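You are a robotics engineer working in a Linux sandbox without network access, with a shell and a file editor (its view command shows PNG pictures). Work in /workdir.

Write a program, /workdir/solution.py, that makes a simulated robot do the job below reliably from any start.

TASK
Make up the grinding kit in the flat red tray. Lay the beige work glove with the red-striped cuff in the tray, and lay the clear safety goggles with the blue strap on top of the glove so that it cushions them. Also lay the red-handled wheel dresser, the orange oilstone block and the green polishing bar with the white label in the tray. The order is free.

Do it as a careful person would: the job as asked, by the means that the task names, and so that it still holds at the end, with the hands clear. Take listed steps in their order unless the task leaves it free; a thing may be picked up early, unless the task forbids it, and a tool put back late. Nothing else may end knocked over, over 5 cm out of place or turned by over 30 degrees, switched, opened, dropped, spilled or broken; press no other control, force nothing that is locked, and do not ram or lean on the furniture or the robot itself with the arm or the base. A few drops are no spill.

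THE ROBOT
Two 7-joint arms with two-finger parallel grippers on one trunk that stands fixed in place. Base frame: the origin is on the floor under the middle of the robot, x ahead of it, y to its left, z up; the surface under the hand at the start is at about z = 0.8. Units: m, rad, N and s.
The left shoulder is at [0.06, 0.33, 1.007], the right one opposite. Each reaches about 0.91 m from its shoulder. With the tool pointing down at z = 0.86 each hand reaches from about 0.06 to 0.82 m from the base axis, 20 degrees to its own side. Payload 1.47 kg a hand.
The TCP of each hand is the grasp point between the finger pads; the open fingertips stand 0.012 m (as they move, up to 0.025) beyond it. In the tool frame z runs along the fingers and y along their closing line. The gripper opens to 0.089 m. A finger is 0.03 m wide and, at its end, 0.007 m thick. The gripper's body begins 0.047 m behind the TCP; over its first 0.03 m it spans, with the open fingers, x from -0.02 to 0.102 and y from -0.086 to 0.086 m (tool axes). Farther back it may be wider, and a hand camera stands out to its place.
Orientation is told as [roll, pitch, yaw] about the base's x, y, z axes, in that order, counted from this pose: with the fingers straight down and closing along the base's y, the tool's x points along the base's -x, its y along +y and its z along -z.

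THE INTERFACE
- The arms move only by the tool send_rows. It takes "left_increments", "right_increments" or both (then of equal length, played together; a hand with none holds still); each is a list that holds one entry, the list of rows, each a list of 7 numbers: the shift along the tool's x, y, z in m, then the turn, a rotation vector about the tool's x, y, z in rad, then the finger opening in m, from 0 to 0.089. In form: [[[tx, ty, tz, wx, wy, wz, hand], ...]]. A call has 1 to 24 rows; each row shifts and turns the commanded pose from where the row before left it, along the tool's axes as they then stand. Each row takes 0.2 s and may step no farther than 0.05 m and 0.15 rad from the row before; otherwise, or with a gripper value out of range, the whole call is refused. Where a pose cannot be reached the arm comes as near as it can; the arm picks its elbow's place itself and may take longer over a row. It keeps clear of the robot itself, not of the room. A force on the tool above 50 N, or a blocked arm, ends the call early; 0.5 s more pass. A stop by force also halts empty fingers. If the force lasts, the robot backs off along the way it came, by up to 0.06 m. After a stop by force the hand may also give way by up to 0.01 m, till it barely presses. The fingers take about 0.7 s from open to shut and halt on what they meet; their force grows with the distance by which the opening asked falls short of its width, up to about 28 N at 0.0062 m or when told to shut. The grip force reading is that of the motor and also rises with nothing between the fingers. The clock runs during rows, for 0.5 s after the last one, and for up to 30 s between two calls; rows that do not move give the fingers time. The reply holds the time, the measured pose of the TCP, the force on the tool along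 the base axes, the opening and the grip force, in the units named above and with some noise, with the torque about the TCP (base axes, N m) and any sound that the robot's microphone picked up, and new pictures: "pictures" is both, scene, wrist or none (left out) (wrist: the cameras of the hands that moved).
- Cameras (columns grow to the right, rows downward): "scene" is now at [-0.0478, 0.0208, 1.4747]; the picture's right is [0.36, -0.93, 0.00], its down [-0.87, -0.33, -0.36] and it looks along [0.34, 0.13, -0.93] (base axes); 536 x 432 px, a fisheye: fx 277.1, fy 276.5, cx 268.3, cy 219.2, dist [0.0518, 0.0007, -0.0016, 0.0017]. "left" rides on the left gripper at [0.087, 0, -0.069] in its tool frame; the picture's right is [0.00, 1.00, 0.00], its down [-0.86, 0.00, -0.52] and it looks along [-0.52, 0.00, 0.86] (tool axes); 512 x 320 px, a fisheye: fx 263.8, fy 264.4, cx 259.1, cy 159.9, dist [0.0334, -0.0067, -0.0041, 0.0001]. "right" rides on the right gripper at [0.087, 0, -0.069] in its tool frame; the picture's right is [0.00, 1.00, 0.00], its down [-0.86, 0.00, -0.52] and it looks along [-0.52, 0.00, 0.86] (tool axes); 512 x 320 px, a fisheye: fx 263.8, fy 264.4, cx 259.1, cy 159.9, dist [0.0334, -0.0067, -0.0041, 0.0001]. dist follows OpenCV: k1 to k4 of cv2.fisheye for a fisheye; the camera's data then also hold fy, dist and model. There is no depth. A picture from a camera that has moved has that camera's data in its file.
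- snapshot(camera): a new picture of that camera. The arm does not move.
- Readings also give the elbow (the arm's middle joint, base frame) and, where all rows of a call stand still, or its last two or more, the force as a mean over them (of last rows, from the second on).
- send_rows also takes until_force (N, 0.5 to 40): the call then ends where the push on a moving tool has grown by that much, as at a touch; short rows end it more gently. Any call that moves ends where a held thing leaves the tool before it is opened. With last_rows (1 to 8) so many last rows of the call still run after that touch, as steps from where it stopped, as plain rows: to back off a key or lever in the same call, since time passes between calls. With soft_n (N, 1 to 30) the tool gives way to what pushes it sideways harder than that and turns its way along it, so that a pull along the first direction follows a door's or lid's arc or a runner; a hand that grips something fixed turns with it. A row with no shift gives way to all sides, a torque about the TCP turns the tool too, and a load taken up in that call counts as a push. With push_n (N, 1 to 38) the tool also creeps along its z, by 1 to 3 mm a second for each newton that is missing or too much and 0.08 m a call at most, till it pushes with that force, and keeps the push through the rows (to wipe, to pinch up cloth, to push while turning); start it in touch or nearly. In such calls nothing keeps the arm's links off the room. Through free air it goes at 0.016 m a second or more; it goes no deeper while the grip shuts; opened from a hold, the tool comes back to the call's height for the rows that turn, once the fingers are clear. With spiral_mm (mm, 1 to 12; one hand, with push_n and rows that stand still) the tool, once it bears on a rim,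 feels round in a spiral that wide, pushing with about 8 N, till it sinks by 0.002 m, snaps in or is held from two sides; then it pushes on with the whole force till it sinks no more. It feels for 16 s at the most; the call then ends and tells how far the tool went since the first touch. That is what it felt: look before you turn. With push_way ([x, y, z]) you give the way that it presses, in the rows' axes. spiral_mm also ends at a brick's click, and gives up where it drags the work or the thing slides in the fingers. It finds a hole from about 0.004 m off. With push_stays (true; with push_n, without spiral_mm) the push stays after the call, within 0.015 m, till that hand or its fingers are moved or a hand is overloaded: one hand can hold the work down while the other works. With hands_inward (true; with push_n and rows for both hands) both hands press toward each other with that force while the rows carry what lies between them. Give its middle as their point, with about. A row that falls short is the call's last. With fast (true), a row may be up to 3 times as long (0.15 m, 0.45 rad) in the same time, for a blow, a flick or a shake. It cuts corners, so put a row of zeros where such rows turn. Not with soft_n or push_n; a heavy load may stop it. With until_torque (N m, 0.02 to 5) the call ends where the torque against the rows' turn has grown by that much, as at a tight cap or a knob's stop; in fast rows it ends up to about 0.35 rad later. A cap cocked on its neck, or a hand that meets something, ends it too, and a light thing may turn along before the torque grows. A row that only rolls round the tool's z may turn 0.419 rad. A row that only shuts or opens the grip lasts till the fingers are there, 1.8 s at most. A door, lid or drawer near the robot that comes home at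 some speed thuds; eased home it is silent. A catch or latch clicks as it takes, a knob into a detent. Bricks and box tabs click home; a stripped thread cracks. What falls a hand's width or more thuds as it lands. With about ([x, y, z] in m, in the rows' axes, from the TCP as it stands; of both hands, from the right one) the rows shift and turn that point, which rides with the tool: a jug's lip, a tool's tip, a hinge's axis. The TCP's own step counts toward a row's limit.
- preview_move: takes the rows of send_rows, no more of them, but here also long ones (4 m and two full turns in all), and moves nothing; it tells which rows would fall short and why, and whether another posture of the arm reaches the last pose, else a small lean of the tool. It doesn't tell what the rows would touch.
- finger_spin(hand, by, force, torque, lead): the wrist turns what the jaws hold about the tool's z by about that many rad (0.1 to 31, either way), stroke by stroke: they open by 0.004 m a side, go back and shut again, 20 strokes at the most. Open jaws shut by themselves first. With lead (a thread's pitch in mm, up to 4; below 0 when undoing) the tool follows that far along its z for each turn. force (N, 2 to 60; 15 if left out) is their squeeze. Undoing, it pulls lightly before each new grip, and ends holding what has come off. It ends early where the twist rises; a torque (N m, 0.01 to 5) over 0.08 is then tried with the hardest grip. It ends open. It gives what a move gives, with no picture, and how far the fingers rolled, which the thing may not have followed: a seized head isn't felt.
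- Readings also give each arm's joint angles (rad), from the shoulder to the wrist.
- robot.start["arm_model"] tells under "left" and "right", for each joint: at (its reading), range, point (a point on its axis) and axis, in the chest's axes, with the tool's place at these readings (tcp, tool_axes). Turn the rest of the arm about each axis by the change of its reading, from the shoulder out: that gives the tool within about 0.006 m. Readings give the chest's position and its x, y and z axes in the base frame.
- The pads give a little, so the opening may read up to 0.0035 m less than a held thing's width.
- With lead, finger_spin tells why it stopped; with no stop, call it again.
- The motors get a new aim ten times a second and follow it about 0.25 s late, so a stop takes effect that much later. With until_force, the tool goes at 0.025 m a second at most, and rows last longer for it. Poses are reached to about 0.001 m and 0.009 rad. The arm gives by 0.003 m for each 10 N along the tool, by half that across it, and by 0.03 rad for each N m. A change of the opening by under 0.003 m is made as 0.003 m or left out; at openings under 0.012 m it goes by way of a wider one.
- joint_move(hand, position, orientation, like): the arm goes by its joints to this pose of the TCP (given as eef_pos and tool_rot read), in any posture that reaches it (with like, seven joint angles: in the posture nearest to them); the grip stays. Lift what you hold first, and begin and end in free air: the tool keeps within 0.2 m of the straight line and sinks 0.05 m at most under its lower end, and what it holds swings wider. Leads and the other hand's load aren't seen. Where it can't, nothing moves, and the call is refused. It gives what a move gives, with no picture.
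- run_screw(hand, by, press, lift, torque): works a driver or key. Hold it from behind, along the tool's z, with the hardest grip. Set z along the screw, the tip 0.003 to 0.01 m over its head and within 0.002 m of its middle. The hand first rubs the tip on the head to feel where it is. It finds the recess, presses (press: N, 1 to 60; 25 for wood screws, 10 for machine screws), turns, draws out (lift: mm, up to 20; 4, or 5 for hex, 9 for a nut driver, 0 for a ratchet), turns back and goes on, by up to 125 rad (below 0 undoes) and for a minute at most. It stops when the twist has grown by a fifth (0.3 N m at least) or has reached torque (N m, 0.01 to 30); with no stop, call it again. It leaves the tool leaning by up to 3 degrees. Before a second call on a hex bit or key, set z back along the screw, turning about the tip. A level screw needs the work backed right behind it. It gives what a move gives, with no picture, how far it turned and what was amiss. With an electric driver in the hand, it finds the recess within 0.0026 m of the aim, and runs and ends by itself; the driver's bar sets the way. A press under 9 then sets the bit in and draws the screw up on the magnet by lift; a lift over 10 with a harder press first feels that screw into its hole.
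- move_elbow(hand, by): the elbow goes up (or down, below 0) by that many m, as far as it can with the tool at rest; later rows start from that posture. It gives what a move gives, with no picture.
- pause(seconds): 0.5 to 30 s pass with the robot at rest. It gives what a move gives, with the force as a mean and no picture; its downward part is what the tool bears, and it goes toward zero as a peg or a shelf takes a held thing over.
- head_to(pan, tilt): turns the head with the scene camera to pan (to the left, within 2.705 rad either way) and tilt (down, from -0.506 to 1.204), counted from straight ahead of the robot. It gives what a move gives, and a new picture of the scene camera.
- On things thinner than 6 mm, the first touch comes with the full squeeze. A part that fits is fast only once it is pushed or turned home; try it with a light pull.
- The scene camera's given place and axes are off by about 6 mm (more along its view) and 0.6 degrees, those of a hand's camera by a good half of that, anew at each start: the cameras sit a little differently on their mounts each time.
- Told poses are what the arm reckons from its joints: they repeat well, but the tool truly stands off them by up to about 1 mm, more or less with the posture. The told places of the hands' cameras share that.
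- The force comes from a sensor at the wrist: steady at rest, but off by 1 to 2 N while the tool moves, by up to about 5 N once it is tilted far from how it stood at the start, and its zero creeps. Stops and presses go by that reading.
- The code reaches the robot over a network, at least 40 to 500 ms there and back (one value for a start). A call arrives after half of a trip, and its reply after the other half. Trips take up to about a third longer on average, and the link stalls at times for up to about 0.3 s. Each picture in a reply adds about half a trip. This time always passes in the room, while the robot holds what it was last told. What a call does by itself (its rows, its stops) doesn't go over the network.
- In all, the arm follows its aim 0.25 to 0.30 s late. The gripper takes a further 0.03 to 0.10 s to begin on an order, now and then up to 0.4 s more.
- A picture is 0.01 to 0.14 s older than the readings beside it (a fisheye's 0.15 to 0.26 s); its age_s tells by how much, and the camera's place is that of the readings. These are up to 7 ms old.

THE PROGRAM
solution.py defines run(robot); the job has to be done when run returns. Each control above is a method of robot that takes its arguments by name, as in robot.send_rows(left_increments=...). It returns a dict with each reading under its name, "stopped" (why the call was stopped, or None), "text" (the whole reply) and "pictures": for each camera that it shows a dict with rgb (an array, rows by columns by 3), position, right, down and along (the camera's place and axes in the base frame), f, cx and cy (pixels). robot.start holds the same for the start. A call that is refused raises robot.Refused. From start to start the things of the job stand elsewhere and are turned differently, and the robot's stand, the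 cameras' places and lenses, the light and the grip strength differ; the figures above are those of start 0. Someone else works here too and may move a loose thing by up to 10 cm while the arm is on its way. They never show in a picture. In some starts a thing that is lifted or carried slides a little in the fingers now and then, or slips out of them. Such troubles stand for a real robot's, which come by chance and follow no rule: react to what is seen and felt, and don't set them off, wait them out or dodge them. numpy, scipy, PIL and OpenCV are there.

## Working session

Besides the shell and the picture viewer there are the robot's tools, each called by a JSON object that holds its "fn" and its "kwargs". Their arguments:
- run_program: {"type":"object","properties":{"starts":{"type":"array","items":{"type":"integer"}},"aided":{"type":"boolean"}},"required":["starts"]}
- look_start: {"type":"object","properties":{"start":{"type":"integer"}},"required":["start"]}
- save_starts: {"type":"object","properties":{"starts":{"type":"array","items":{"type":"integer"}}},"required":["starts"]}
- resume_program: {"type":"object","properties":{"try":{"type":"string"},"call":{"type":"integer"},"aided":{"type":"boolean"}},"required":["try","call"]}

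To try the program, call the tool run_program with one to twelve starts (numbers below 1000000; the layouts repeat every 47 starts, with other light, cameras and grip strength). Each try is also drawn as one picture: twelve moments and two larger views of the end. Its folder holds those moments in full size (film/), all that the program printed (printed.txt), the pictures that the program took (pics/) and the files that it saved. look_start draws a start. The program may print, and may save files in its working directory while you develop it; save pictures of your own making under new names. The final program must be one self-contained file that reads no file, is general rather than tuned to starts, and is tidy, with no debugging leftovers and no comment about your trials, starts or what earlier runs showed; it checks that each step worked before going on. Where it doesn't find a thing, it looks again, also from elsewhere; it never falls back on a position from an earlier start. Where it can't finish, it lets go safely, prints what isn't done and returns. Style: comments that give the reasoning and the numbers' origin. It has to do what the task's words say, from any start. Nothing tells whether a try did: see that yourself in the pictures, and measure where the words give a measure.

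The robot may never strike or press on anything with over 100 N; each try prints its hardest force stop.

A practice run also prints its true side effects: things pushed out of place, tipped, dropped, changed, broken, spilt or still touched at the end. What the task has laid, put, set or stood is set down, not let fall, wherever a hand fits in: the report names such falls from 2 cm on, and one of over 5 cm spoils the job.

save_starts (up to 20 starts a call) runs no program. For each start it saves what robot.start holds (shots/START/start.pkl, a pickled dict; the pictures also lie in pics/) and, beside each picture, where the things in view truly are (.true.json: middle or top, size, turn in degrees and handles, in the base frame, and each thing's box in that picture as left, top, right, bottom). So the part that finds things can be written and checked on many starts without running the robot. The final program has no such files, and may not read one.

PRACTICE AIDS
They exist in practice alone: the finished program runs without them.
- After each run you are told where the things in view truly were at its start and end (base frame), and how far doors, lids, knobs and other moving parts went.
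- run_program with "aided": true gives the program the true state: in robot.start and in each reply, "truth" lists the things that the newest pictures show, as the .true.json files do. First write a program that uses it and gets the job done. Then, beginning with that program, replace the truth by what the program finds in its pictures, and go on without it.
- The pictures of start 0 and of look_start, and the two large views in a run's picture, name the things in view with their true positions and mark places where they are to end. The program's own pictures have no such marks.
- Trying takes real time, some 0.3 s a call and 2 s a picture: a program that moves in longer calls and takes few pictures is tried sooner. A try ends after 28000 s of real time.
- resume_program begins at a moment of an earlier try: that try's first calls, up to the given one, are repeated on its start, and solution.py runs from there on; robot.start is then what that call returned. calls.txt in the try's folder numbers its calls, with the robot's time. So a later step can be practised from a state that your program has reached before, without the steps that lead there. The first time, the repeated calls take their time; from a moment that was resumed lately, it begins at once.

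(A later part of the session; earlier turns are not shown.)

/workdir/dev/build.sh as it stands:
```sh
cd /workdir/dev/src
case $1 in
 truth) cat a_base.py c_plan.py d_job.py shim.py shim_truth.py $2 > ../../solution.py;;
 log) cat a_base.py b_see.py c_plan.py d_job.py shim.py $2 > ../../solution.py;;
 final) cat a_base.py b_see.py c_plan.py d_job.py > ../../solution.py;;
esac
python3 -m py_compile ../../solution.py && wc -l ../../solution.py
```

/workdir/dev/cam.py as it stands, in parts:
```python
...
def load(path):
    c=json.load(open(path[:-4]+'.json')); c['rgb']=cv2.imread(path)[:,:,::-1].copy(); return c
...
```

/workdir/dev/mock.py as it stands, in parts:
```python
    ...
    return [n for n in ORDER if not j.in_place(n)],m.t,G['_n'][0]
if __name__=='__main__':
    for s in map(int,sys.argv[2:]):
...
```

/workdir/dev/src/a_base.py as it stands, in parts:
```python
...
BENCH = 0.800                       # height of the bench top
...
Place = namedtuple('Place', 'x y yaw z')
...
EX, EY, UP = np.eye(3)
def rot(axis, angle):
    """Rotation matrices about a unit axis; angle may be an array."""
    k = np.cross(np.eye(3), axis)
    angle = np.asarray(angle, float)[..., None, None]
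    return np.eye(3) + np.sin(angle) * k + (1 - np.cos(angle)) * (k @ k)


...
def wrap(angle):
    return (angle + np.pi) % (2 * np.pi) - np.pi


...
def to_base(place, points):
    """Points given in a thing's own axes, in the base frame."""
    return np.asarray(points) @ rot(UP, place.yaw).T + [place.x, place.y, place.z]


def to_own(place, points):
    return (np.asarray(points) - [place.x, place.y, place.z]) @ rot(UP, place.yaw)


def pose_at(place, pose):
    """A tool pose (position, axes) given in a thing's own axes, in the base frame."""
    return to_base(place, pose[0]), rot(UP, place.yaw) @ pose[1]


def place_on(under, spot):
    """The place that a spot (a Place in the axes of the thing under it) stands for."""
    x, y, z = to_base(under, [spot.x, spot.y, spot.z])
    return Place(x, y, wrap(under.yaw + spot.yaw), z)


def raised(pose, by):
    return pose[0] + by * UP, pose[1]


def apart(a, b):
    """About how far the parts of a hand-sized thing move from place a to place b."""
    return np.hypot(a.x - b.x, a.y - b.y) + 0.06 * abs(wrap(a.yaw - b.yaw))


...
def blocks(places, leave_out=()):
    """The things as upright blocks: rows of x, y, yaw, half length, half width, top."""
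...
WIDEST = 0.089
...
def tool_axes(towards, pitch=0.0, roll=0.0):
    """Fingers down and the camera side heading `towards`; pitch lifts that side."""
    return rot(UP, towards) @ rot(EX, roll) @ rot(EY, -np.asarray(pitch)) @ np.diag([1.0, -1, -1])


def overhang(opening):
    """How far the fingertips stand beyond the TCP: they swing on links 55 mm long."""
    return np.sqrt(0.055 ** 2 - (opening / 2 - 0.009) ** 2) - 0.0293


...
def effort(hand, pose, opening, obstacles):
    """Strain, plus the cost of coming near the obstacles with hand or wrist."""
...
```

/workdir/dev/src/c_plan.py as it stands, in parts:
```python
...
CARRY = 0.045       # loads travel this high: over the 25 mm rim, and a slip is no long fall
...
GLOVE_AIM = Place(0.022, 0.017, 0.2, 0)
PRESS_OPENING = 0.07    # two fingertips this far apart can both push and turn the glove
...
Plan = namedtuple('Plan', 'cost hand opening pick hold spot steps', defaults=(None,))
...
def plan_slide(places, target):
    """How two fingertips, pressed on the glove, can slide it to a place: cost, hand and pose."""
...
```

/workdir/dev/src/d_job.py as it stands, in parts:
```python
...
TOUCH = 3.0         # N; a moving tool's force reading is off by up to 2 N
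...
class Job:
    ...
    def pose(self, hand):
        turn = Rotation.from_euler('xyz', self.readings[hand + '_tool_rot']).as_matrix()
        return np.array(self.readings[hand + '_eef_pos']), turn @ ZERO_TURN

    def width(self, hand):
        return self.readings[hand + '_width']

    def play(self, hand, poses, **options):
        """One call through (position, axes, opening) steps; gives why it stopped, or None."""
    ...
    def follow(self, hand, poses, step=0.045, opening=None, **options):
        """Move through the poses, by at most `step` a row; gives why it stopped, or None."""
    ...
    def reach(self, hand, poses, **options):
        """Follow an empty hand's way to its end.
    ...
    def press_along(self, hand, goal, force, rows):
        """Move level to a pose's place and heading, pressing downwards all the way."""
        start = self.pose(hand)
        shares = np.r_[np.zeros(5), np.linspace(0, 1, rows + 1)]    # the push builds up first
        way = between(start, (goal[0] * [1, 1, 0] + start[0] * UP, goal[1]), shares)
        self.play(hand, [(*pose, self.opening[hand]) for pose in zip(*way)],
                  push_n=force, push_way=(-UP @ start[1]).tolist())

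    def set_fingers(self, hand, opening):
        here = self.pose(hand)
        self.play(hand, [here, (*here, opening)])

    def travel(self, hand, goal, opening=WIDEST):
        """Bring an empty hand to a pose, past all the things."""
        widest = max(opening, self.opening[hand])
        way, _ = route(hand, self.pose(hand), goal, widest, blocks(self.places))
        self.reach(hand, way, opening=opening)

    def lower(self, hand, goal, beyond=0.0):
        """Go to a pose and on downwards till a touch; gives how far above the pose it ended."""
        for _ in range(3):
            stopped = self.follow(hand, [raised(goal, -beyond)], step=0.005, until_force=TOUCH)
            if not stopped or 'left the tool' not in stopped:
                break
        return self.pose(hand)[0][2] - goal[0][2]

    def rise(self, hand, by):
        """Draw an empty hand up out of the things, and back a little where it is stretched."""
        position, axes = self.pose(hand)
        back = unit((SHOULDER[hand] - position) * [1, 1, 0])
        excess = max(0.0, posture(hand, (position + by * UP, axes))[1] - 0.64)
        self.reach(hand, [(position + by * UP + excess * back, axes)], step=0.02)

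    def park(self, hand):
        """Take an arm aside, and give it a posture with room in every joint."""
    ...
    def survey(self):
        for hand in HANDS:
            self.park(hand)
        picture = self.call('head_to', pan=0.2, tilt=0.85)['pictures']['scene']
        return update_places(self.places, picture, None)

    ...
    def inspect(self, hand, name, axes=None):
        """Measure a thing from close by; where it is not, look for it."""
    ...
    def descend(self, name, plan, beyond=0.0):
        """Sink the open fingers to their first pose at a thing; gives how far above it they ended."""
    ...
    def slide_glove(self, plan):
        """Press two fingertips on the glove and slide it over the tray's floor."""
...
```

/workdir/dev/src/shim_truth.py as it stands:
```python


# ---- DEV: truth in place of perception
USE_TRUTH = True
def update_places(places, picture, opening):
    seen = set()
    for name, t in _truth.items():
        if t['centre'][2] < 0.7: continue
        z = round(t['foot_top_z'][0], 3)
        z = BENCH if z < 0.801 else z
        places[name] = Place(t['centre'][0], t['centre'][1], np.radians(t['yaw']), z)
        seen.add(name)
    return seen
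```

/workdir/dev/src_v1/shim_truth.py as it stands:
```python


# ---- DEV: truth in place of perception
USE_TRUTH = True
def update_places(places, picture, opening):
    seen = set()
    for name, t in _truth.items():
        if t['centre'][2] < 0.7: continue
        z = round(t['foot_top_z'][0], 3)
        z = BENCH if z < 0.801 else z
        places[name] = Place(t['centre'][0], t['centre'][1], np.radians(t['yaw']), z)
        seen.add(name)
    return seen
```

```bash
cd /workdir && cat > dev/x13.py <<'EOF'

def gt(job):
    t=[t for t in job.readings['truth'] if t['name']=='work gloves'][0]
    return Place(*t['centre'][:2],np.radians(t['yaw']),BENCH),t
def pinch2(side,u,edge,slant,towards,pitch,dz=0.0225,wend=0.05):
    Z=rot(UP,-side*slant); steps=[]
    for w in np.arange(WIDEST,wend,-0.004):
        lean=Z@rot(EX,-side*np.arcsin(dz/w)); axes=lean@tool_axes(towards,pitch); out=side*lean[:,1]
        if not steps: inner=np.array([u,side*edge,0.0255-dz+0.015*abs(np.sin(pitch))])-w*out
        steps.append((inner+w/2*out-overhang(w)*axes[:,2],axes,w))
    return steps,side*Z[:,1]
def _run(robot):
    job=Job(robot); job.survey(); h='left'
    rng=np.random.default_rng(int(abs(np.sum(robot.start['pictures']['scene']['rgb'].astype(int))))+SEED)
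    job.inspect(h,'glove'); g0=job.places['glove']
    def slide_back():
        g,t=gt(job); job.places['glove']=g
        if apart(g,g0)>0.025 or t['foot_top_z'][1]>0.832:
            tr=job.places['tray']; spot=Place(*to_own(tr,[g0.x,g0.y,0])[:2],g0.yaw-tr.yaw,0)
            c,hand,press=plan_slide(job.places,g0)
            if hand: job.slide_glove(Plan(c,hand,PRESS_OPENING,press,press,spot))
            if hand=='right': job.park('right')
    for trial in range(NT):
        slide_back()
        g,t=gt(job); job.places['glove']=g
        if t['foot_top_z'][1]>0.832 or t['tilt']>10: print('> NOT FLAT',t['foot_top_z']); break
        ob=blocks(job.places,['glove'])
        for _ in range(30):
            side,u,edge,slant,tw,pi,push=draw(rng)
            steps,n=pinch2(side,u,edge,slant,tw,pi); pick=steps[0][0]+0.024*n,steps[0][1]
            if max(effort(h,pose_at(g,p),WIDEST,ob) for p in (pick,steps[-1],raised(steps[-1],0.11)))<4: break
        else: print('> no option'); break
        tag='side %d u %.0f e %.0f sl %.2f tw %d pi %.2f push %d'%(side,u*1e3,edge*1e3,slant,tw,pi,push)
        plan=Plan(0,h,WIDEST,pick,steps[-1][:2],None,steps)
        job.travel(h,raised(pose_at(g,pick),0.04))
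        try: short=job.descend('glove',plan,beyond=0.008)
        except Setback as s: print('@ TOP',tag); job.rise(h,0.05); continue
        job.reach(h,[raised(pose_at(g,p),short+0.003) for p in (pick,steps[0])],step=0.004)
        p1,_=gt(job); o1=to_own(g,to_base(p1,[u,side*edge,0]))
        job.play(h,[steps[0]]*4+steps,push_n=float(push)); w1=job.width(h); t1=gt(job)[1]
        job.set_fingers(h,0); w2=job.width(h); f2=job.readings[h+'_force'][2]
        start=job.pose(h); job.follow(h,[raised(start,0.03)],step=0.01)
        tent=gt(job)[1]['tilt']>30
        if tent: job.follow(h,[raised(start,0.115)],step=0.012)
        p3,t3=gt(job); w3=job.width(h); ok=t3['foot_top_z'][0]>0.81
        line='@ %s %s | sh %.1f pushed %.0f w %.0f t %d w %.0f F %.0f w %.0f low %.0f yaw %.0f'%('OK ' if ok else 'DRP' if tent else 'BAD',tag,short*1e3,(edge-side*o1[1])*1e3,w1*1e3,t1['tilt'],w2*1e3,f2,w3*1e3,(t3['foot_top_z'][0]-0.8)*1e3,np.degrees(wrap(p3.yaw-g.yaw)))
        if tent:
            aim=Place(GLOVE_AIM.x,side*GLOVE_AIM.y,side*GLOVE_AIM.yaw,0); slope=np.array([0,-side*0.08,0.06])
            above,landed,down=(pose_at(place_on(g0,aim),(plan.hold[0]+o,plan.hold[1])) for o in (slope+CARRY*UP,slope,0*slope))
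            job.follow(h,[above],step=0.02); job.follow(h,[landed],step=0.01,until_force=TOUCH)
            job.press_along(h,down,10.0,19); d1=job.pose(h)[0][2]-down[0][2]
            d2=job.lower(h,down)
            job.set_fingers(h,0.07); job.rise(h,0.07); p4,t4=gt(job)
            line+=' | dz %.0f %.0f -> %s %.0f top %.0f'%(d1*1e3,d2*1e3,np.round(to_own(g0,[p4.x,p4.y,0])[:2]*1000).astype(int).tolist(),np.degrees(wrap(p4.yaw-g0.yaw)),(t4['foot_top_z'][1]-0.8)*1e3)
        else: job.lower(h,start); job.set_fingers(h,0.07); job.rise(h,0.05)
        print('  '+line)
_run0=_run
SEED=0; NT=7
def draw(rng):
    tw=rng.choice([0,np.pi]); pi=0
    if rng.random()<0.55:
        u=rng.choice([0.05,0.065,0.08,0.09,0.10]); return -1,u,0.055 if u<0.095 else 0.05,rng.choice([0,0,0.2]),tw,pi,8
    return 1,rng.choice([0.105,0.113,0.12]),0.052,rng.choice([0.15,0.3]),tw,pi,8
EOF
sed -i "s/print('@ TOP'/print('  @ TOP'/" dev/x13.py; bash dev/build.sh truth ../x13.py
```

```text
1163 ../../solution.py
```

{"fn": "run_program", "kwargs": {"starts": [10,9,15,12,17,2,57,56,62,59], "aided": true}}

```text
start 10: the program ran to its end; ended at 253 s after 100 calls; force stops 0; side effects: none; picture: runs/026_start10/film.png
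truly, at the start (base frame, m): work gloves middle [0.539, 0.402, 0.813], turned 94.0 degrees; tray top [0.612, -0.069, 0.802], turned 176.0 degrees; safety goggles middle [0.818, 0.453, 0.837], turned -119.0 degrees; wheel dresser middle [0.604, -0.298, 0.812], turned 170.0 degrees; oilstone middle [0.81, -0.323, 0.81], turned 170.0 degrees; polishing bar middle [0.715, 0.236, 0.815], turned -110.0 degrees; red tray middle [0.612, -0.069, 0.812], turned 176.0 degrees
truly, at the end (base frame, m): work gloves middle [0.503, 0.401, 0.813], turned 80.0 degrees; tray top [0.612, -0.069, 0.802], turned 176.0 degrees; safety goggles middle [0.818, 0.453, 0.837], turned -119.0 degrees; wheel dresser middle [0.604, -0.298, 0.812], turned 170.0 degrees; oilstone middle [0.81, -0.323, 0.81], turned 170.0 degrees; polishing bar middle [0.715, 0.236, 0.815], turned -110.0 degrees; spindle oil aerosol can middle [0.685, 0.77, 0.92], turned 60.0 degrees

start 9: the program ran to its end; ended at 278 s after 113 calls; force stops 0; side effects: none; picture: runs/026_start9/film.png
truly, at the start (base frame, m): work gloves middle [0.531, 0.381, 0.813], turned 3.0 degrees; tray top [0.766, -0.077, 0.802], turned 9.0 degrees; safety goggles middle [0.777, 0.593, 0.837], turned -179.0 degrees; wheel dresser middle [0.461, -0.331, 0.812], turned 157.0 degrees; oilstone middle [0.766, -0.355, 0.81], turned -47.0 degrees; polishing bar middle [0.744, 0.265, 0.815], turned -98.0 degrees; red tray middle [0.766, -0.077, 0.812], turned 9.0 degrees
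truly, at the end (base frame, m): work gloves middle [0.508, 0.43, 0.813], turned 13.0 degrees; tray top [0.766, -0.077, 0.802], turned 9.0 degrees; safety goggles middle [0.777, 0.593, 0.837], turned -179.0 degrees; wheel dresser middle [0.461, -0.331, 0.812], turned 157.0 degrees; oilstone middle [0.766, -0.355, 0.81], turned -47.0 degrees; polishing bar middle [0.744, 0.265, 0.815], turned -98.0 degrees

start 15: the program ran to its end; ended at 239 s after 97 calls; force stops 0; side effects: none; picture: runs/026_start15/film.png
truly, at the start (base frame, m): work gloves middle [0.55, 0.436, 0.813], turned -73.0 degrees; tray top [0.547, -0.123, 0.802], turned 5.0 degrees; safety goggles middle [0.791, 0.447, 0.837], turned 18.0 degrees; wheel dresser middle [0.488, -0.411, 0.812], turned -20.0 degrees; oilstone middle [0.833, -0.387, 0.81], turned 28.0 degrees; polishing bar middle [0.801, 0.165, 0.815], turned 80.0 degrees; red tray middle [0.547, -0.123, 0.812], turned 5.0 degrees
truly, at the end (base frame, m): work gloves middle [0.608, 0.471, 0.813], turned -64.0 degrees; tray top [0.547, -0.123, 0.802], turned 5.0 degrees; safety goggles middle [0.807, 0.452, 0.837], turned 8.0 degrees; wheel dresser middle [0.488, -0.411, 0.812], turned -20.0 degrees; oilstone middle [0.833, -0.387, 0.81], turned 28.0 degrees; polishing bar middle [0.801, 0.165, 0.815], turned 80.0 degrees; spindle oil aerosol can middle [0.581, 0.72, 0.92], turned 60.0 degrees

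start 12: the program ran to its end; ended at 270 s after 114 calls; force stops 0; side effects: none; picture: runs/026_start12/film.png
truly, at the start (base frame, m): work gloves middle [0.525, 0.254, 0.813], turned -172.0 degrees; tray top [0.621, -0.088, 0.802], turned 171.0 degrees; safety goggles middle [0.629, 0.574, 0.837], turned 174.0 degrees; wheel dresser middle [0.472, -0.368, 0.812], turned -7.0 degrees; oilstone middle [0.664, -0.41, 0.81], turned -43.0 degrees; polishing bar middle [0.817, 0.239, 0.815], turned -131.0 degrees; red tray middle [0.621, -0.088, 0.812], turned 171.0 degrees
truly, at the end (base frame, m): work gloves middle [0.535, 0.208, 0.813], turned -173.0 degrees; tray top [0.621, -0.088, 0.802], turned 171.0 degrees; safety goggles middle [0.629, 0.574, 0.837], turned 174.0 degrees; wheel dresser middle [0.472, -0.368, 0.812], turned -7.0 degrees; oilstone middle [0.664, -0.41, 0.81], turned -43.0 degrees; polishing bar middle [0.817, 0.239, 0.815], turned -131.0 degrees; red tray middle [0.621, -0.088, 0.812], turned 171.0 degrees

start 17: the program ran to its end; ended at 230 s after 96 calls; force stops 0; side effects: none; picture: runs/026_start17/film.png
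truly, at the start (base frame, m): work gloves middle [0.491, 0.302, 0.813], turned 36.0 degrees; tray top [0.56, -0.081, 0.802], turned 17.0 degrees; safety goggles middle [0.776, 0.507, 0.837], turned -33.0 degrees; wheel dresser middle [0.598, -0.414, 0.812], turned 174.0 degrees; oilstone middle [0.78, -0.387, 0.81], turned 118.0 degrees; polishing bar middle [0.844, 0.273, 0.815], turned -38.0 degrees; red tray middle [0.56, -0.081, 0.812], turned 17.0 degrees
truly, at the end (base frame, m): work gloves middle [0.435, 0.335, 0.813], turned 49.0 degrees; tray top [0.56, -0.081, 0.802], turned 17.0 degrees; safety goggles middle [0.776, 0.507, 0.837], turned -33.0 degrees; wheel dresser middle [0.598, -0.414, 0.812], turned 174.0 degrees; oilstone middle [0.78, -0.387, 0.81], turned 118.0 degrees; polishing bar middle [0.844, 0.273, 0.815], turned -38.0 degrees; red tray middle [0.56, -0.081, 0.812], turned 17.0 degrees; spindle oil aerosol can middle [0.744, 0.72, 0.92], turned 60.0 degrees

start 2: the program ran to its end; ended at 241 s after 102 calls; force stops 0; side effects: none; picture: runs/026_start2/film.png
truly, at the start (base frame, m): work gloves middle [0.503, 0.3, 0.813], turned 50.0 degrees; tray top [0.623, -0.16, 0.802], turned -90.0 degrees; safety goggles middle [0.797, 0.354, 0.837], turned -8.0 degrees; wheel dresser middle [0.425, -0.455, 0.812], turned 175.0 degrees; oilstone middle [0.842, -0.445, 0.81], turned 103.0 degrees; polishing bar middle [0.725, 0.148, 0.815], turned 84.0 degrees; red tray middle [0.623, -0.16, 0.812], turned -90.0 degrees
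truly, at the end (base frame, m): work gloves middle [0.49, 0.312, 0.813], turned 43.0 degrees; tray top [0.623, -0.16, 0.802], turned -90.0 degrees; safety goggles middle [0.797, 0.354, 0.837], turned -8.0 degrees; wheel dresser middle [0.425, -0.455, 0.812], turned 175.0 degrees; oilstone middle [0.842, -0.445, 0.81], turned 103.0 degrees; polishing bar middle [0.725, 0.148, 0.815], turned 84.0 degrees; spindle oil aerosol can middle [0.721, 0.67, 0.92], turned 60.0 degrees

start 57: the program ran to its end; ended at 246 s after 102 calls; force stops 0; side effects: none; picture: runs/026_start57/film.png
truly, at the start (base frame, m): work gloves middle [0.539, 0.402, 0.813], turned 94.0 degrees; tray top [0.612, -0.069, 0.802], turned 176.0 degrees; safety goggles middle [0.818, 0.453, 0.837], turned -119.0 degrees; wheel dresser middle [0.604, -0.298, 0.812], turned 170.0 degrees; oilstone middle [0.81, -0.323, 0.81], turned 170.0 degrees; polishing bar middle [0.715, 0.236, 0.815], turned -110.0 degrees; red tray middle [0.612, -0.069, 0.812], turned 176.0 degrees
truly, at the end (base frame, m): work gloves middle [0.47, 0.4, 0.813], turned 96.0 degrees; tray top [0.612, -0.069, 0.802], turned 176.0 degrees; safety goggles middle [0.818, 0.453, 0.837], turned -119.0 degrees; wheel dresser middle [0.604, -0.298, 0.812], turned 170.0 degrees; oilstone middle [0.81, -0.323, 0.81], turned 170.0 degrees; polishing bar middle [0.715, 0.236, 0.815], turned -110.0 degrees; spindle oil aerosol can middle [0.685, 0.77, 0.92], turned 60.0 degrees

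start 56: the program ran to its end; ended at 216 s after 93 calls; force stops 0; side effects: none; picture: runs/026_start56/film.png
truly, at the start (base frame, m): work gloves middle [0.531, 0.381, 0.813], turned 3.0 degrees; tray top [0.766, -0.077, 0.802], turned 9.0 degrees; safety goggles middle [0.777, 0.593, 0.837], turned -179.0 degrees; wheel dresser middle [0.461, -0.331, 0.812], turned 157.0 degrees; oilstone middle [0.766, -0.355, 0.81], turned -47.0 degrees; polishing bar middle [0.744, 0.265, 0.815], turned -98.0 degrees; red tray middle [0.766, -0.077, 0.812], turned 9.0 degrees
truly, at the end (base frame, m): work gloves middle [0.532, 0.385, 0.827], turned 4.0 degrees; tray top [0.766, -0.077, 0.802], turned 9.0 degrees; safety goggles middle [0.777, 0.593, 0.837], turned -179.0 degrees; wheel dresser middle [0.461, -0.331, 0.812], turned 157.0 degrees; oilstone middle [0.766, -0.355, 0.81], turned -47.0 degrees; polishing bar middle [0.744, 0.265, 0.815], turned -98.0 degrees
> NOT FLAT [0.791, 0.863]

start 62: the program ran to its end; ended at 262 s after 110 calls; force stops 0; side effects: none; picture: runs/026_start62/film.png
truly, at the start (base frame, m): work gloves middle [0.55, 0.436, 0.813], turned -73.0 degrees; tray top [0.547, -0.123, 0.802], turned 5.0 degrees; safety goggles middle [0.791, 0.447, 0.837], turned 18.0 degrees; wheel dresser middle [0.488, -0.411, 0.812], turned -20.0 degrees; oilstone middle [0.833, -0.387, 0.81], turned 28.0 degrees; polishing bar middle [0.801, 0.165, 0.815], turned 80.0 degrees; red tray middle [0.547, -0.123, 0.812], turned 5.0 degrees
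truly, at the end (base frame, m): work gloves middle [0.584, 0.467, 0.813], turned -61.0 degrees; tray top [0.547, -0.123, 0.802], turned 5.0 degrees; safety goggles middle [0.801, 0.45, 0.837], turned 12.0 degrees; wheel dresser middle [0.488, -0.411, 0.812], turned -20.0 degrees; oilstone middle [0.833, -0.387, 0.81], turned 28.0 degrees; polishing bar middle [0.801, 0.165, 0.815], turned 80.0 degrees; spindle oil aerosol can middle [0.581, 0.72, 0.92], turned 60.0 degrees

start 59: the program ran to its end; ended at 212 s after 91 calls; force stops 0; side effects: none; picture: runs/026_start59/film.png
truly, at the start (base frame, m): work gloves middle [0.525, 0.254, 0.813], turned -172.0 degrees; tray top [0.621, -0.088, 0.802], turned 171.0 degrees; safety goggles middle [0.629, 0.574, 0.837], turned 174.0 degrees; wheel dresser middle [0.472, -0.368, 0.812], turned -7.0 degrees; oilstone middle [0.664, -0.41, 0.81], turned -43.0 degrees; polishing bar middle [0.817, 0.239, 0.815], turned -131.0 degrees; red tray middle [0.621, -0.088, 0.812], turned 171.0 degrees
truly, at the end (base frame, m): work gloves middle [0.525, 0.257, 0.827], turned -171.0 degrees; tray top [0.621, -0.088, 0.802], turned 171.0 degrees; safety goggles middle [0.629, 0.574, 0.837], turned 174.0 degrees; wheel dresser middle [0.472, -0.368, 0.812], turned -7.0 degrees; oilstone middle [0.664, -0.41, 0.81], turned -43.0 degrees; polishing bar middle [0.817, 0.239, 0.815], turned -131.0 degrees; red tray middle [0.621, -0.088, 0.812], turned 171.0 degrees
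> NOT FLAT [0.791, 0.863]
```

```bash
cd /workdir; grep "@" runs/026_*/log.txt | sed -E 's#runs/026_start([0-9]+)/log.txt: +@ (...) (.*)#\3 \2 s\1#' | sort -k2,2n -k8,8n -k4,4n | sed 's/ pi 0.00 push 8//'
```

```text
side -1 u 50 e 55 sl 0.00 tw 0 | sh -0.8 pushed 15 w 54 t 18 w 47 F 12 w 15 low -6 yaw 2 BAD s56
side -1 u 50 e 55 sl 0.00 tw 0 | sh 0.3 pushed 10 w 55 t 3 w 48 F 13 w 0 low 0 yaw 1 BAD s17
side -1 u 50 e 55 sl 0.00 tw 0 | sh 0.8 pushed 11 w 55 t 4 w 49 F 10 w 0 low -1 yaw -1 BAD s17
side -1 u 50 e 55 sl 0.00 tw 3 | sh -0.2 pushed 14 w 55 t 6 w 46 F 11 w 0 low 0 yaw 1 BAD s2
side -1 u 65 e 55 sl 0.00 tw 0 | sh -0.1 pushed 12 w 55 t 1 w 55 F 7 w 55 low -1 yaw 1 BAD s57
side -1 u 65 e 55 sl 0.00 tw 0 | sh -0.2 pushed 13 w 56 t 0 w 56 F 8 w 26 low 0 yaw 8 BAD s9
side -1 u 65 e 55 sl 0.00 tw 0 | sh -0.4 pushed 15 w 55 t 0 w 55 F 8 w 0 low 0 yaw 8 BAD s9
side -1 u 65 e 55 sl 0.00 tw 3 | sh -0.3 pushed 5 w 54 t 1 w 55 F 7 w 54 low -2 yaw -2 BAD s62
side -1 u 65 e 55 sl 0.00 tw 3 | sh -0.4 pushed 13 w 56 t 1 w 56 F 7 w 54 low -1 yaw 3 BAD s10
side -1 u 80 e 55 sl 0.00 tw 0 | sh -0.2 pushed 17 w 55 t 0 w 54 F 6 w 0 low -2 yaw 8 BAD s57
side -1 u 80 e 55 sl 0.00 tw 0 | sh -0.3 pushed 13 w 54 t 0 w 46 F 10 w 0 low -3 yaw 1 BAD s10
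side -1 u 80 e 55 sl 0.00 tw 0 | sh -0.4 pushed 16 w 55 t 0 w 55 F 7 w 53 low -2 yaw 2 BAD s10
side -1 u 80 e 55 sl 0.00 tw 3 | sh -0.5 pushed 13 w 54 t 0 w 47 F 10 w 0 low 0 yaw 2 BAD s2
side -1 u 90 e 55 sl 0.00 tw 0 | sh -0.0 pushed 7 w 53 t 0 w 45 F 10 w 0 low -4 yaw 2 BAD s62
side -1 u 90 e 55 sl 0.00 tw 0 | sh -0.9 pushed 14 w 54 t 3 w 48 F 9 w 26 low -1 yaw 2 BAD s56
side -1 u 90 e 55 sl 0.00 tw 3 | sh -0.2 pushed 10 w 54 t 0 w 53 F 7 w 53 low -2 yaw 2 BAD s12
side -1 u 90 e 55 sl 0.00 tw 3 | sh -0.4 pushed 14 w 54 t 0 w 45 F 10 w 0 low 0 yaw 3 BAD s2
side -1 u 90 e 55 sl 0.00 tw 3 | sh -0.6 pushed 10 w 57 t 0 w 52 F 8 w 52 low -2 yaw 2 BAD s12
side -1 u 90 e 55 sl 0.00 tw 3 | sh 0.2 pushed 8 w 54 t 0 w 47 F 9 w 0 low 0 yaw 3 BAD s17
side -1 u 100 e 50 sl 0.00 tw 0 | sh -0.1 pushed 16 w 54 t 0 w 45 F 12 w 0 low 0 yaw 3 BAD s10
side -1 u 100 e 50 sl 0.00 tw 0 | sh -0.3 pushed 9 w 54 t 0 w 47 F 10 w 0 low 0 yaw 2 BAD s15
side -1 u 100 e 50 sl 0.00 tw 0 | sh -0.5 pushed 12 w 54 t 0 w 42 F 8 w 0 low 0 yaw 1 BAD s15
side -1 u 100 e 50 sl 0.00 tw 0 | sh -0.5 pushed 16 w 55 t 0 w 48 F 10 w 0 low -3 yaw 5 BAD s57
side -1 u 100 e 50 sl 0.00 tw 0 | sh -0.6 pushed 15 w 55 t 0 w 50 F 9 w 1 low -3 yaw 3 BAD s57
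side -1 u 100 e 50 sl 0.00 tw 3 | sh -0.3 pushed 14 w 54 t 2 w 46 F 9 w 27 low -1 yaw 4 BAD s59
side -1 u 100 e 50 sl 0.00 tw 3 | sh -0.3 pushed 9 w 54 t 0 w 45 F 10 w 2 low -3 yaw 5 BAD s15
side -1 u 100 e 50 sl 0.00 tw 3 | sh -0.4 pushed 14 w 51 t 5 w 49 F 12 w 28 low -1 yaw 5 BAD s59
side -1 u 50 e 55 sl 0.20 tw 3 | sh -0.1 pushed 15 w 56 t 8 w 48 F 11 w 30 low -3 yaw 11 BAD s9
side -1 u 50 e 55 sl 0.20 tw 3 | sh -0.4 pushed 12 w 55 t 2 w 47 F 11 w 31 low 0 yaw 9 BAD s59
side -1 u 50 e 55 sl 0.20 tw 3 | sh -0.7 pushed 14 w 56 t 0 w 50 F 10 w 0 low 0 yaw 12 BAD s57
side -1 u 65 e 55 sl 0.20 tw 0 | sh -0.3 pushed 6 w 54 t 0 w 44 F 10 w 0 low 0 yaw 11 BAD s15
side -1 u 65 e 55 sl 0.20 tw 3 | sh 0.4 pushed 12 w 54 t 2 w 48 F 12 w 12 low -3 yaw 12 BAD s17
side -1 u 80 e 55 sl 0.20 tw 0 | sh -0.4 pushed 14 w 54 t 0 w 47 F 10 w 0 low 0 yaw 13 BAD s2
side -1 u 90 e 55 sl 0.20 tw 0 | sh -0.6 pushed 10 w 51 t 0 w 41 F 8 w 0 low 0 yaw 13 BAD s10
side -1 u 100 e 50 sl 0.20 tw 0 | sh -0.7 pushed 20 w 51 t 0 w 43 F 4 w 11 low -4 yaw 10 BAD s56
side -1 u 100 e 50 sl 0.20 tw 0 | sh 0.4 pushed 12 w 54 t 0 w 48 F 10 w 0 low 0 yaw 12 BAD s17
side -1 u 100 e 50 sl 0.20 tw 3 | sh -0.1 pushed 8 w 52 t 0 w 40 F 8 w 0 low 0 yaw 12 BAD s62
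side -1 u 100 e 50 sl 0.20 tw 3 | sh -0.2 pushed 11 w 54 t 0 w 45 F 12 w 0 low 0 yaw 9 BAD s12
side -1 u 100 e 50 sl 0.20 tw 3 | sh -0.2 pushed 9 w 52 t 0 w 42 F 7 w 0 low -3 yaw 10 BAD s15
side 1 u 105 e 52 sl 0.15 tw 0 | sh 0.1 pushed 12 w 51 t 47 w 35 F 18 w 32 low 32 yaw -10 | dz 19 12 -> [-2, 6] -4 top 26 OK  s62
side 1 u 105 e 52 sl 0.15 tw 0 | sh 0.7 pushed 17 w 55 t 46 w 36 F 18 w 34 low 39 yaw -7 | dz 14 11 -> [-9, 3] -2 top 26 OK  s17
side 1 u 105 e 52 sl 0.15 tw 3 | sh -0.3 pushed 10 w 53 t 46 w 35 F 11 w 32 low 26 yaw -11 | dz 21 17 -> [-1, 6] -4 top 26 OK  s15
side 1 u 105 e 52 sl 0.15 tw 3 | sh -0.4 pushed 8 w 52 t 46 w 36 F 22 w 35 low 54 yaw -4 | dz 31 9 -> [2, 1] 1 top 26 OK  s59
side 1 u 105 e 52 sl 0.15 tw 3 | sh -0.5 pushed 13 w 52 t 46 w 35 F 18 w 32 low 21 yaw -12 | dz 26 21 -> [0, 3] -4 top 26 OK  s15
side 1 u 105 e 52 sl 0.15 tw 3 | sh -1.1 pushed 1 w 51 t 47 w 36 F 17 w 36 low 54 yaw -1 | dz 23 5 -> [10, -4] 4 top 26 OK  s56
side 1 u 113 e 52 sl 0.15 tw 0 | sh -0.0 pushed 7 w 54 t 45 w 35 F 16 w 31 low 19 yaw -11 | dz 35 31 -> [2, 8] -4 top 26 OK  s2
side 1 u 113 e 52 sl 0.15 tw 3 | sh -0.1 pushed 0 w 52 t 45 w 34 F 8 w 27 low 0 yaw -16 | dz 50 37 -> [3, 18] -7 top 26 DRP s57
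side 1 u 113 e 52 sl 0.15 tw 3 | sh -0.7 pushed 4 w 52 t 46 w 34 F 22 w 28 low 0 yaw -14 | dz 52 41 -> [3, 18] -6 top 26 DRP s59
side 1 u 113 e 52 sl 0.15 tw 3 | sh -1.0 pushed 0 w 52 t 46 w 35 F 18 w 28 low 0 yaw -25 | dz 80 65 -> [6, 41] -13 top 64 DRP s56
side 1 u 120 e 52 sl 0.15 tw 0 | sh -0.3 pushed 0 w 52 t 45 w 33 F 13 w 26 low 4 yaw -22 | dz 83 49 -> [5, 40] -18 top 26 DRP s9
side 1 u 120 e 52 sl 0.15 tw 0 | sh -0.4 pushed -0 w 51 t 47 w 34 F 23 w 26 low 1 yaw -20 | dz 66 57 -> [11, 31] -12 top 26 DRP s12
side 1 u 120 e 52 sl 0.15 tw 0 | sh -0.4 pushed 4 w 54 t 45 w 34 F 16 w 29 low 29 yaw -8 | dz 17 14 -> [3, 12] -1 top 26 OK  s2
side 1 u 120 e 52 sl 0.15 tw 3 | sh -0.1 pushed 0 w 53 t 43 w 33 F 18 w 26 low 1 yaw -26 | dz 63 55 -> [12, 42] -15 top 26 DRP s9
side 1 u 120 e 52 sl 0.15 tw 3 | sh -0.2 pushed 6 w 53 t 44 w 32 F 24 w 27 low 18 yaw -13 | dz 30 23 -> [8, 17] -7 top 26 OK  s62
side 1 u 120 e 52 sl 0.15 tw 3 | sh -0.3 pushed 7 w 54 t 43 w 32 F 24 w 26 low 14 yaw -15 | dz 42 29 -> [6, 16] -8 top 26 OK  s62
side 1 u 120 e 52 sl 0.15 tw 3 | sh -0.5 pushed -0 w 53 t 41 w 33 F 23 w 26 low 3 yaw -36 | dz 60 58 -> [10, 45] -12 top 63 DRP s59
side 1 u 105 e 52 sl 0.30 tw 0 | sh -0.2 pushed -0 w 53 t 49 w 44 F 10 w 32 low 0 yaw -13 | dz 37 36 -> [5, 7] -4 top 26 DRP s10
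side 1 u 105 e 52 sl 0.30 tw 0 | sh -0.4 pushed -0 w 53 t 49 w 45 F 10 w 31 low 0 yaw -16 | dz 49 48 -> [5, 13] -6 top 26 DRP s57
side 1 u 105 e 52 sl 0.30 tw 0 | sh -0.8 pushed 3 w 51 t 50 w 48 F 11 w 30 low 0 yaw -17 | dz 55 55 -> [5, 14] -5 top 26 DRP s56
side 1 u 105 e 52 sl 0.30 tw 0 | sh 0.5 pushed 13 w 48 t 55 w 45 F 13 w 33 low 0 yaw -14 | dz 34 34 -> [-1, -2] -2 top 26 DRP s17
side 1 u 105 e 52 sl 0.30 tw 3 | sh -0.1 pushed 0 w 52 t 50 w 48 F 12 w 30 low 0 yaw -19 | dz 52 50 -> [1, 13] -7 top 26 DRP s9
side 1 u 113 e 52 sl 0.30 tw 0 | sh -0.5 pushed -0 w 53 t 48 w 40 F 9 w 31 low 0 yaw -17 | dz 49 47 -> [3, 24] -9 top 26 DRP s12
side 1 u 120 e 52 sl 0.30 tw 0 | sh -0.1 pushed 6 w 51 t 51 w 38 F 19 w 29 low 0 yaw -21 | dz 32 29 -> [5, 17] -7 top 26 DRP s62
side 1 u 120 e 52 sl 0.30 tw 0 | sh -0.4 pushed 0 w 54 t 46 w 41 F 13 w 30 low 0 yaw -19 | dz 29 27 -> [1, 18] -7 top 26 DRP s2
side 1 u 120 e 52 sl 0.30 tw 0 | sh -0.5 pushed -1 w 52 t 45 w 42 F 12 w 29 low 11 yaw -33 | dz 48 17 -> [-8, 68] -25 top 26 OK  s9
side 1 u 120 e 52 sl 0.30 tw 3 | sh -0.2 pushed 0 w 52 t 45 w 38 F 6 w 28 low 5 yaw -23 | dz 42 32 -> [2, 36] -14 top 26 DRP s10
side 1 u 120 e 52 sl 0.30 tw 3 | sh -0.3 pushed 0 w 53 t 45 w 40 F 17 w 29 low 2 yaw -23 | dz 53 47 -> [2, 37] -15 top 26 DRP s12
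side 1 u 120 e 52 sl 0.30 tw 3 | sh -0.4 pushed -0 w 54 t 46 w 39 F 19 w 29 low 2 yaw -22 | dz 38 37 -> [2, 28] -11 top 26 DRP s12
```

```bash
cd /workdir && cat > dev/pv.py <<'EOF'
import sys,pickle,glob,cv2,numpy as np
def views(pat): return [f for f in sorted(glob.glob('/workdir/runs/'+pat))]
def sheet(ims,cols,out='/workdir/dev/v/a.png'):
    h=max(i.shape[0] for i in ims);w=max(i.shape[1] for i in ims)
    M=np.zeros(((len(ims)+cols-1)//cols*h,cols*w,3),np.uint8)
    for k,i in enumerate(ims): M[k//cols*h:k//cols*h+i.shape[0],k%cols*w:k%cols*w+i.shape[1]]=i
    cv2.imwrite(out,M[:,:,::-1])
if __name__=='__main__':
    ims=[]
    for p in sys.argv[2:]:
        for f in views(p+'*.pkl'):
            d=pickle.load(open(f,'rb')); im=np.array(d['picture']['rgb']); cv2.putText(im,f[14:],(2,12),0,0.4,(255,255,0)); ims.append(im)
    sheet(ims,int(sys.argv[1]))
EOF
grep PICTURE runs/023_start6/log.txt | awk '{print $1,$4,$5}' | tr '\n' ';'; python3 dev/pv.py 3 023_start6/view_0[3-9] 023_start6/view_1
```

```text
3 scene survey;7 left look<view<inspect;10 left look<view<inspect;13 left look<approach<put;34 left look<view<inspect;38 left look<view<inspect;41 left look<approach<put;53 left look<view<inspect;58 right look<view<inspect;61 right look<approach<put;73 right look<view<inspect;77 right look<view<inspect;80 right look<approach<put;93 right look<view<inspect;98 left look<view<inspect;101 left look<approach<put;119 left look<view<inspect;
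```

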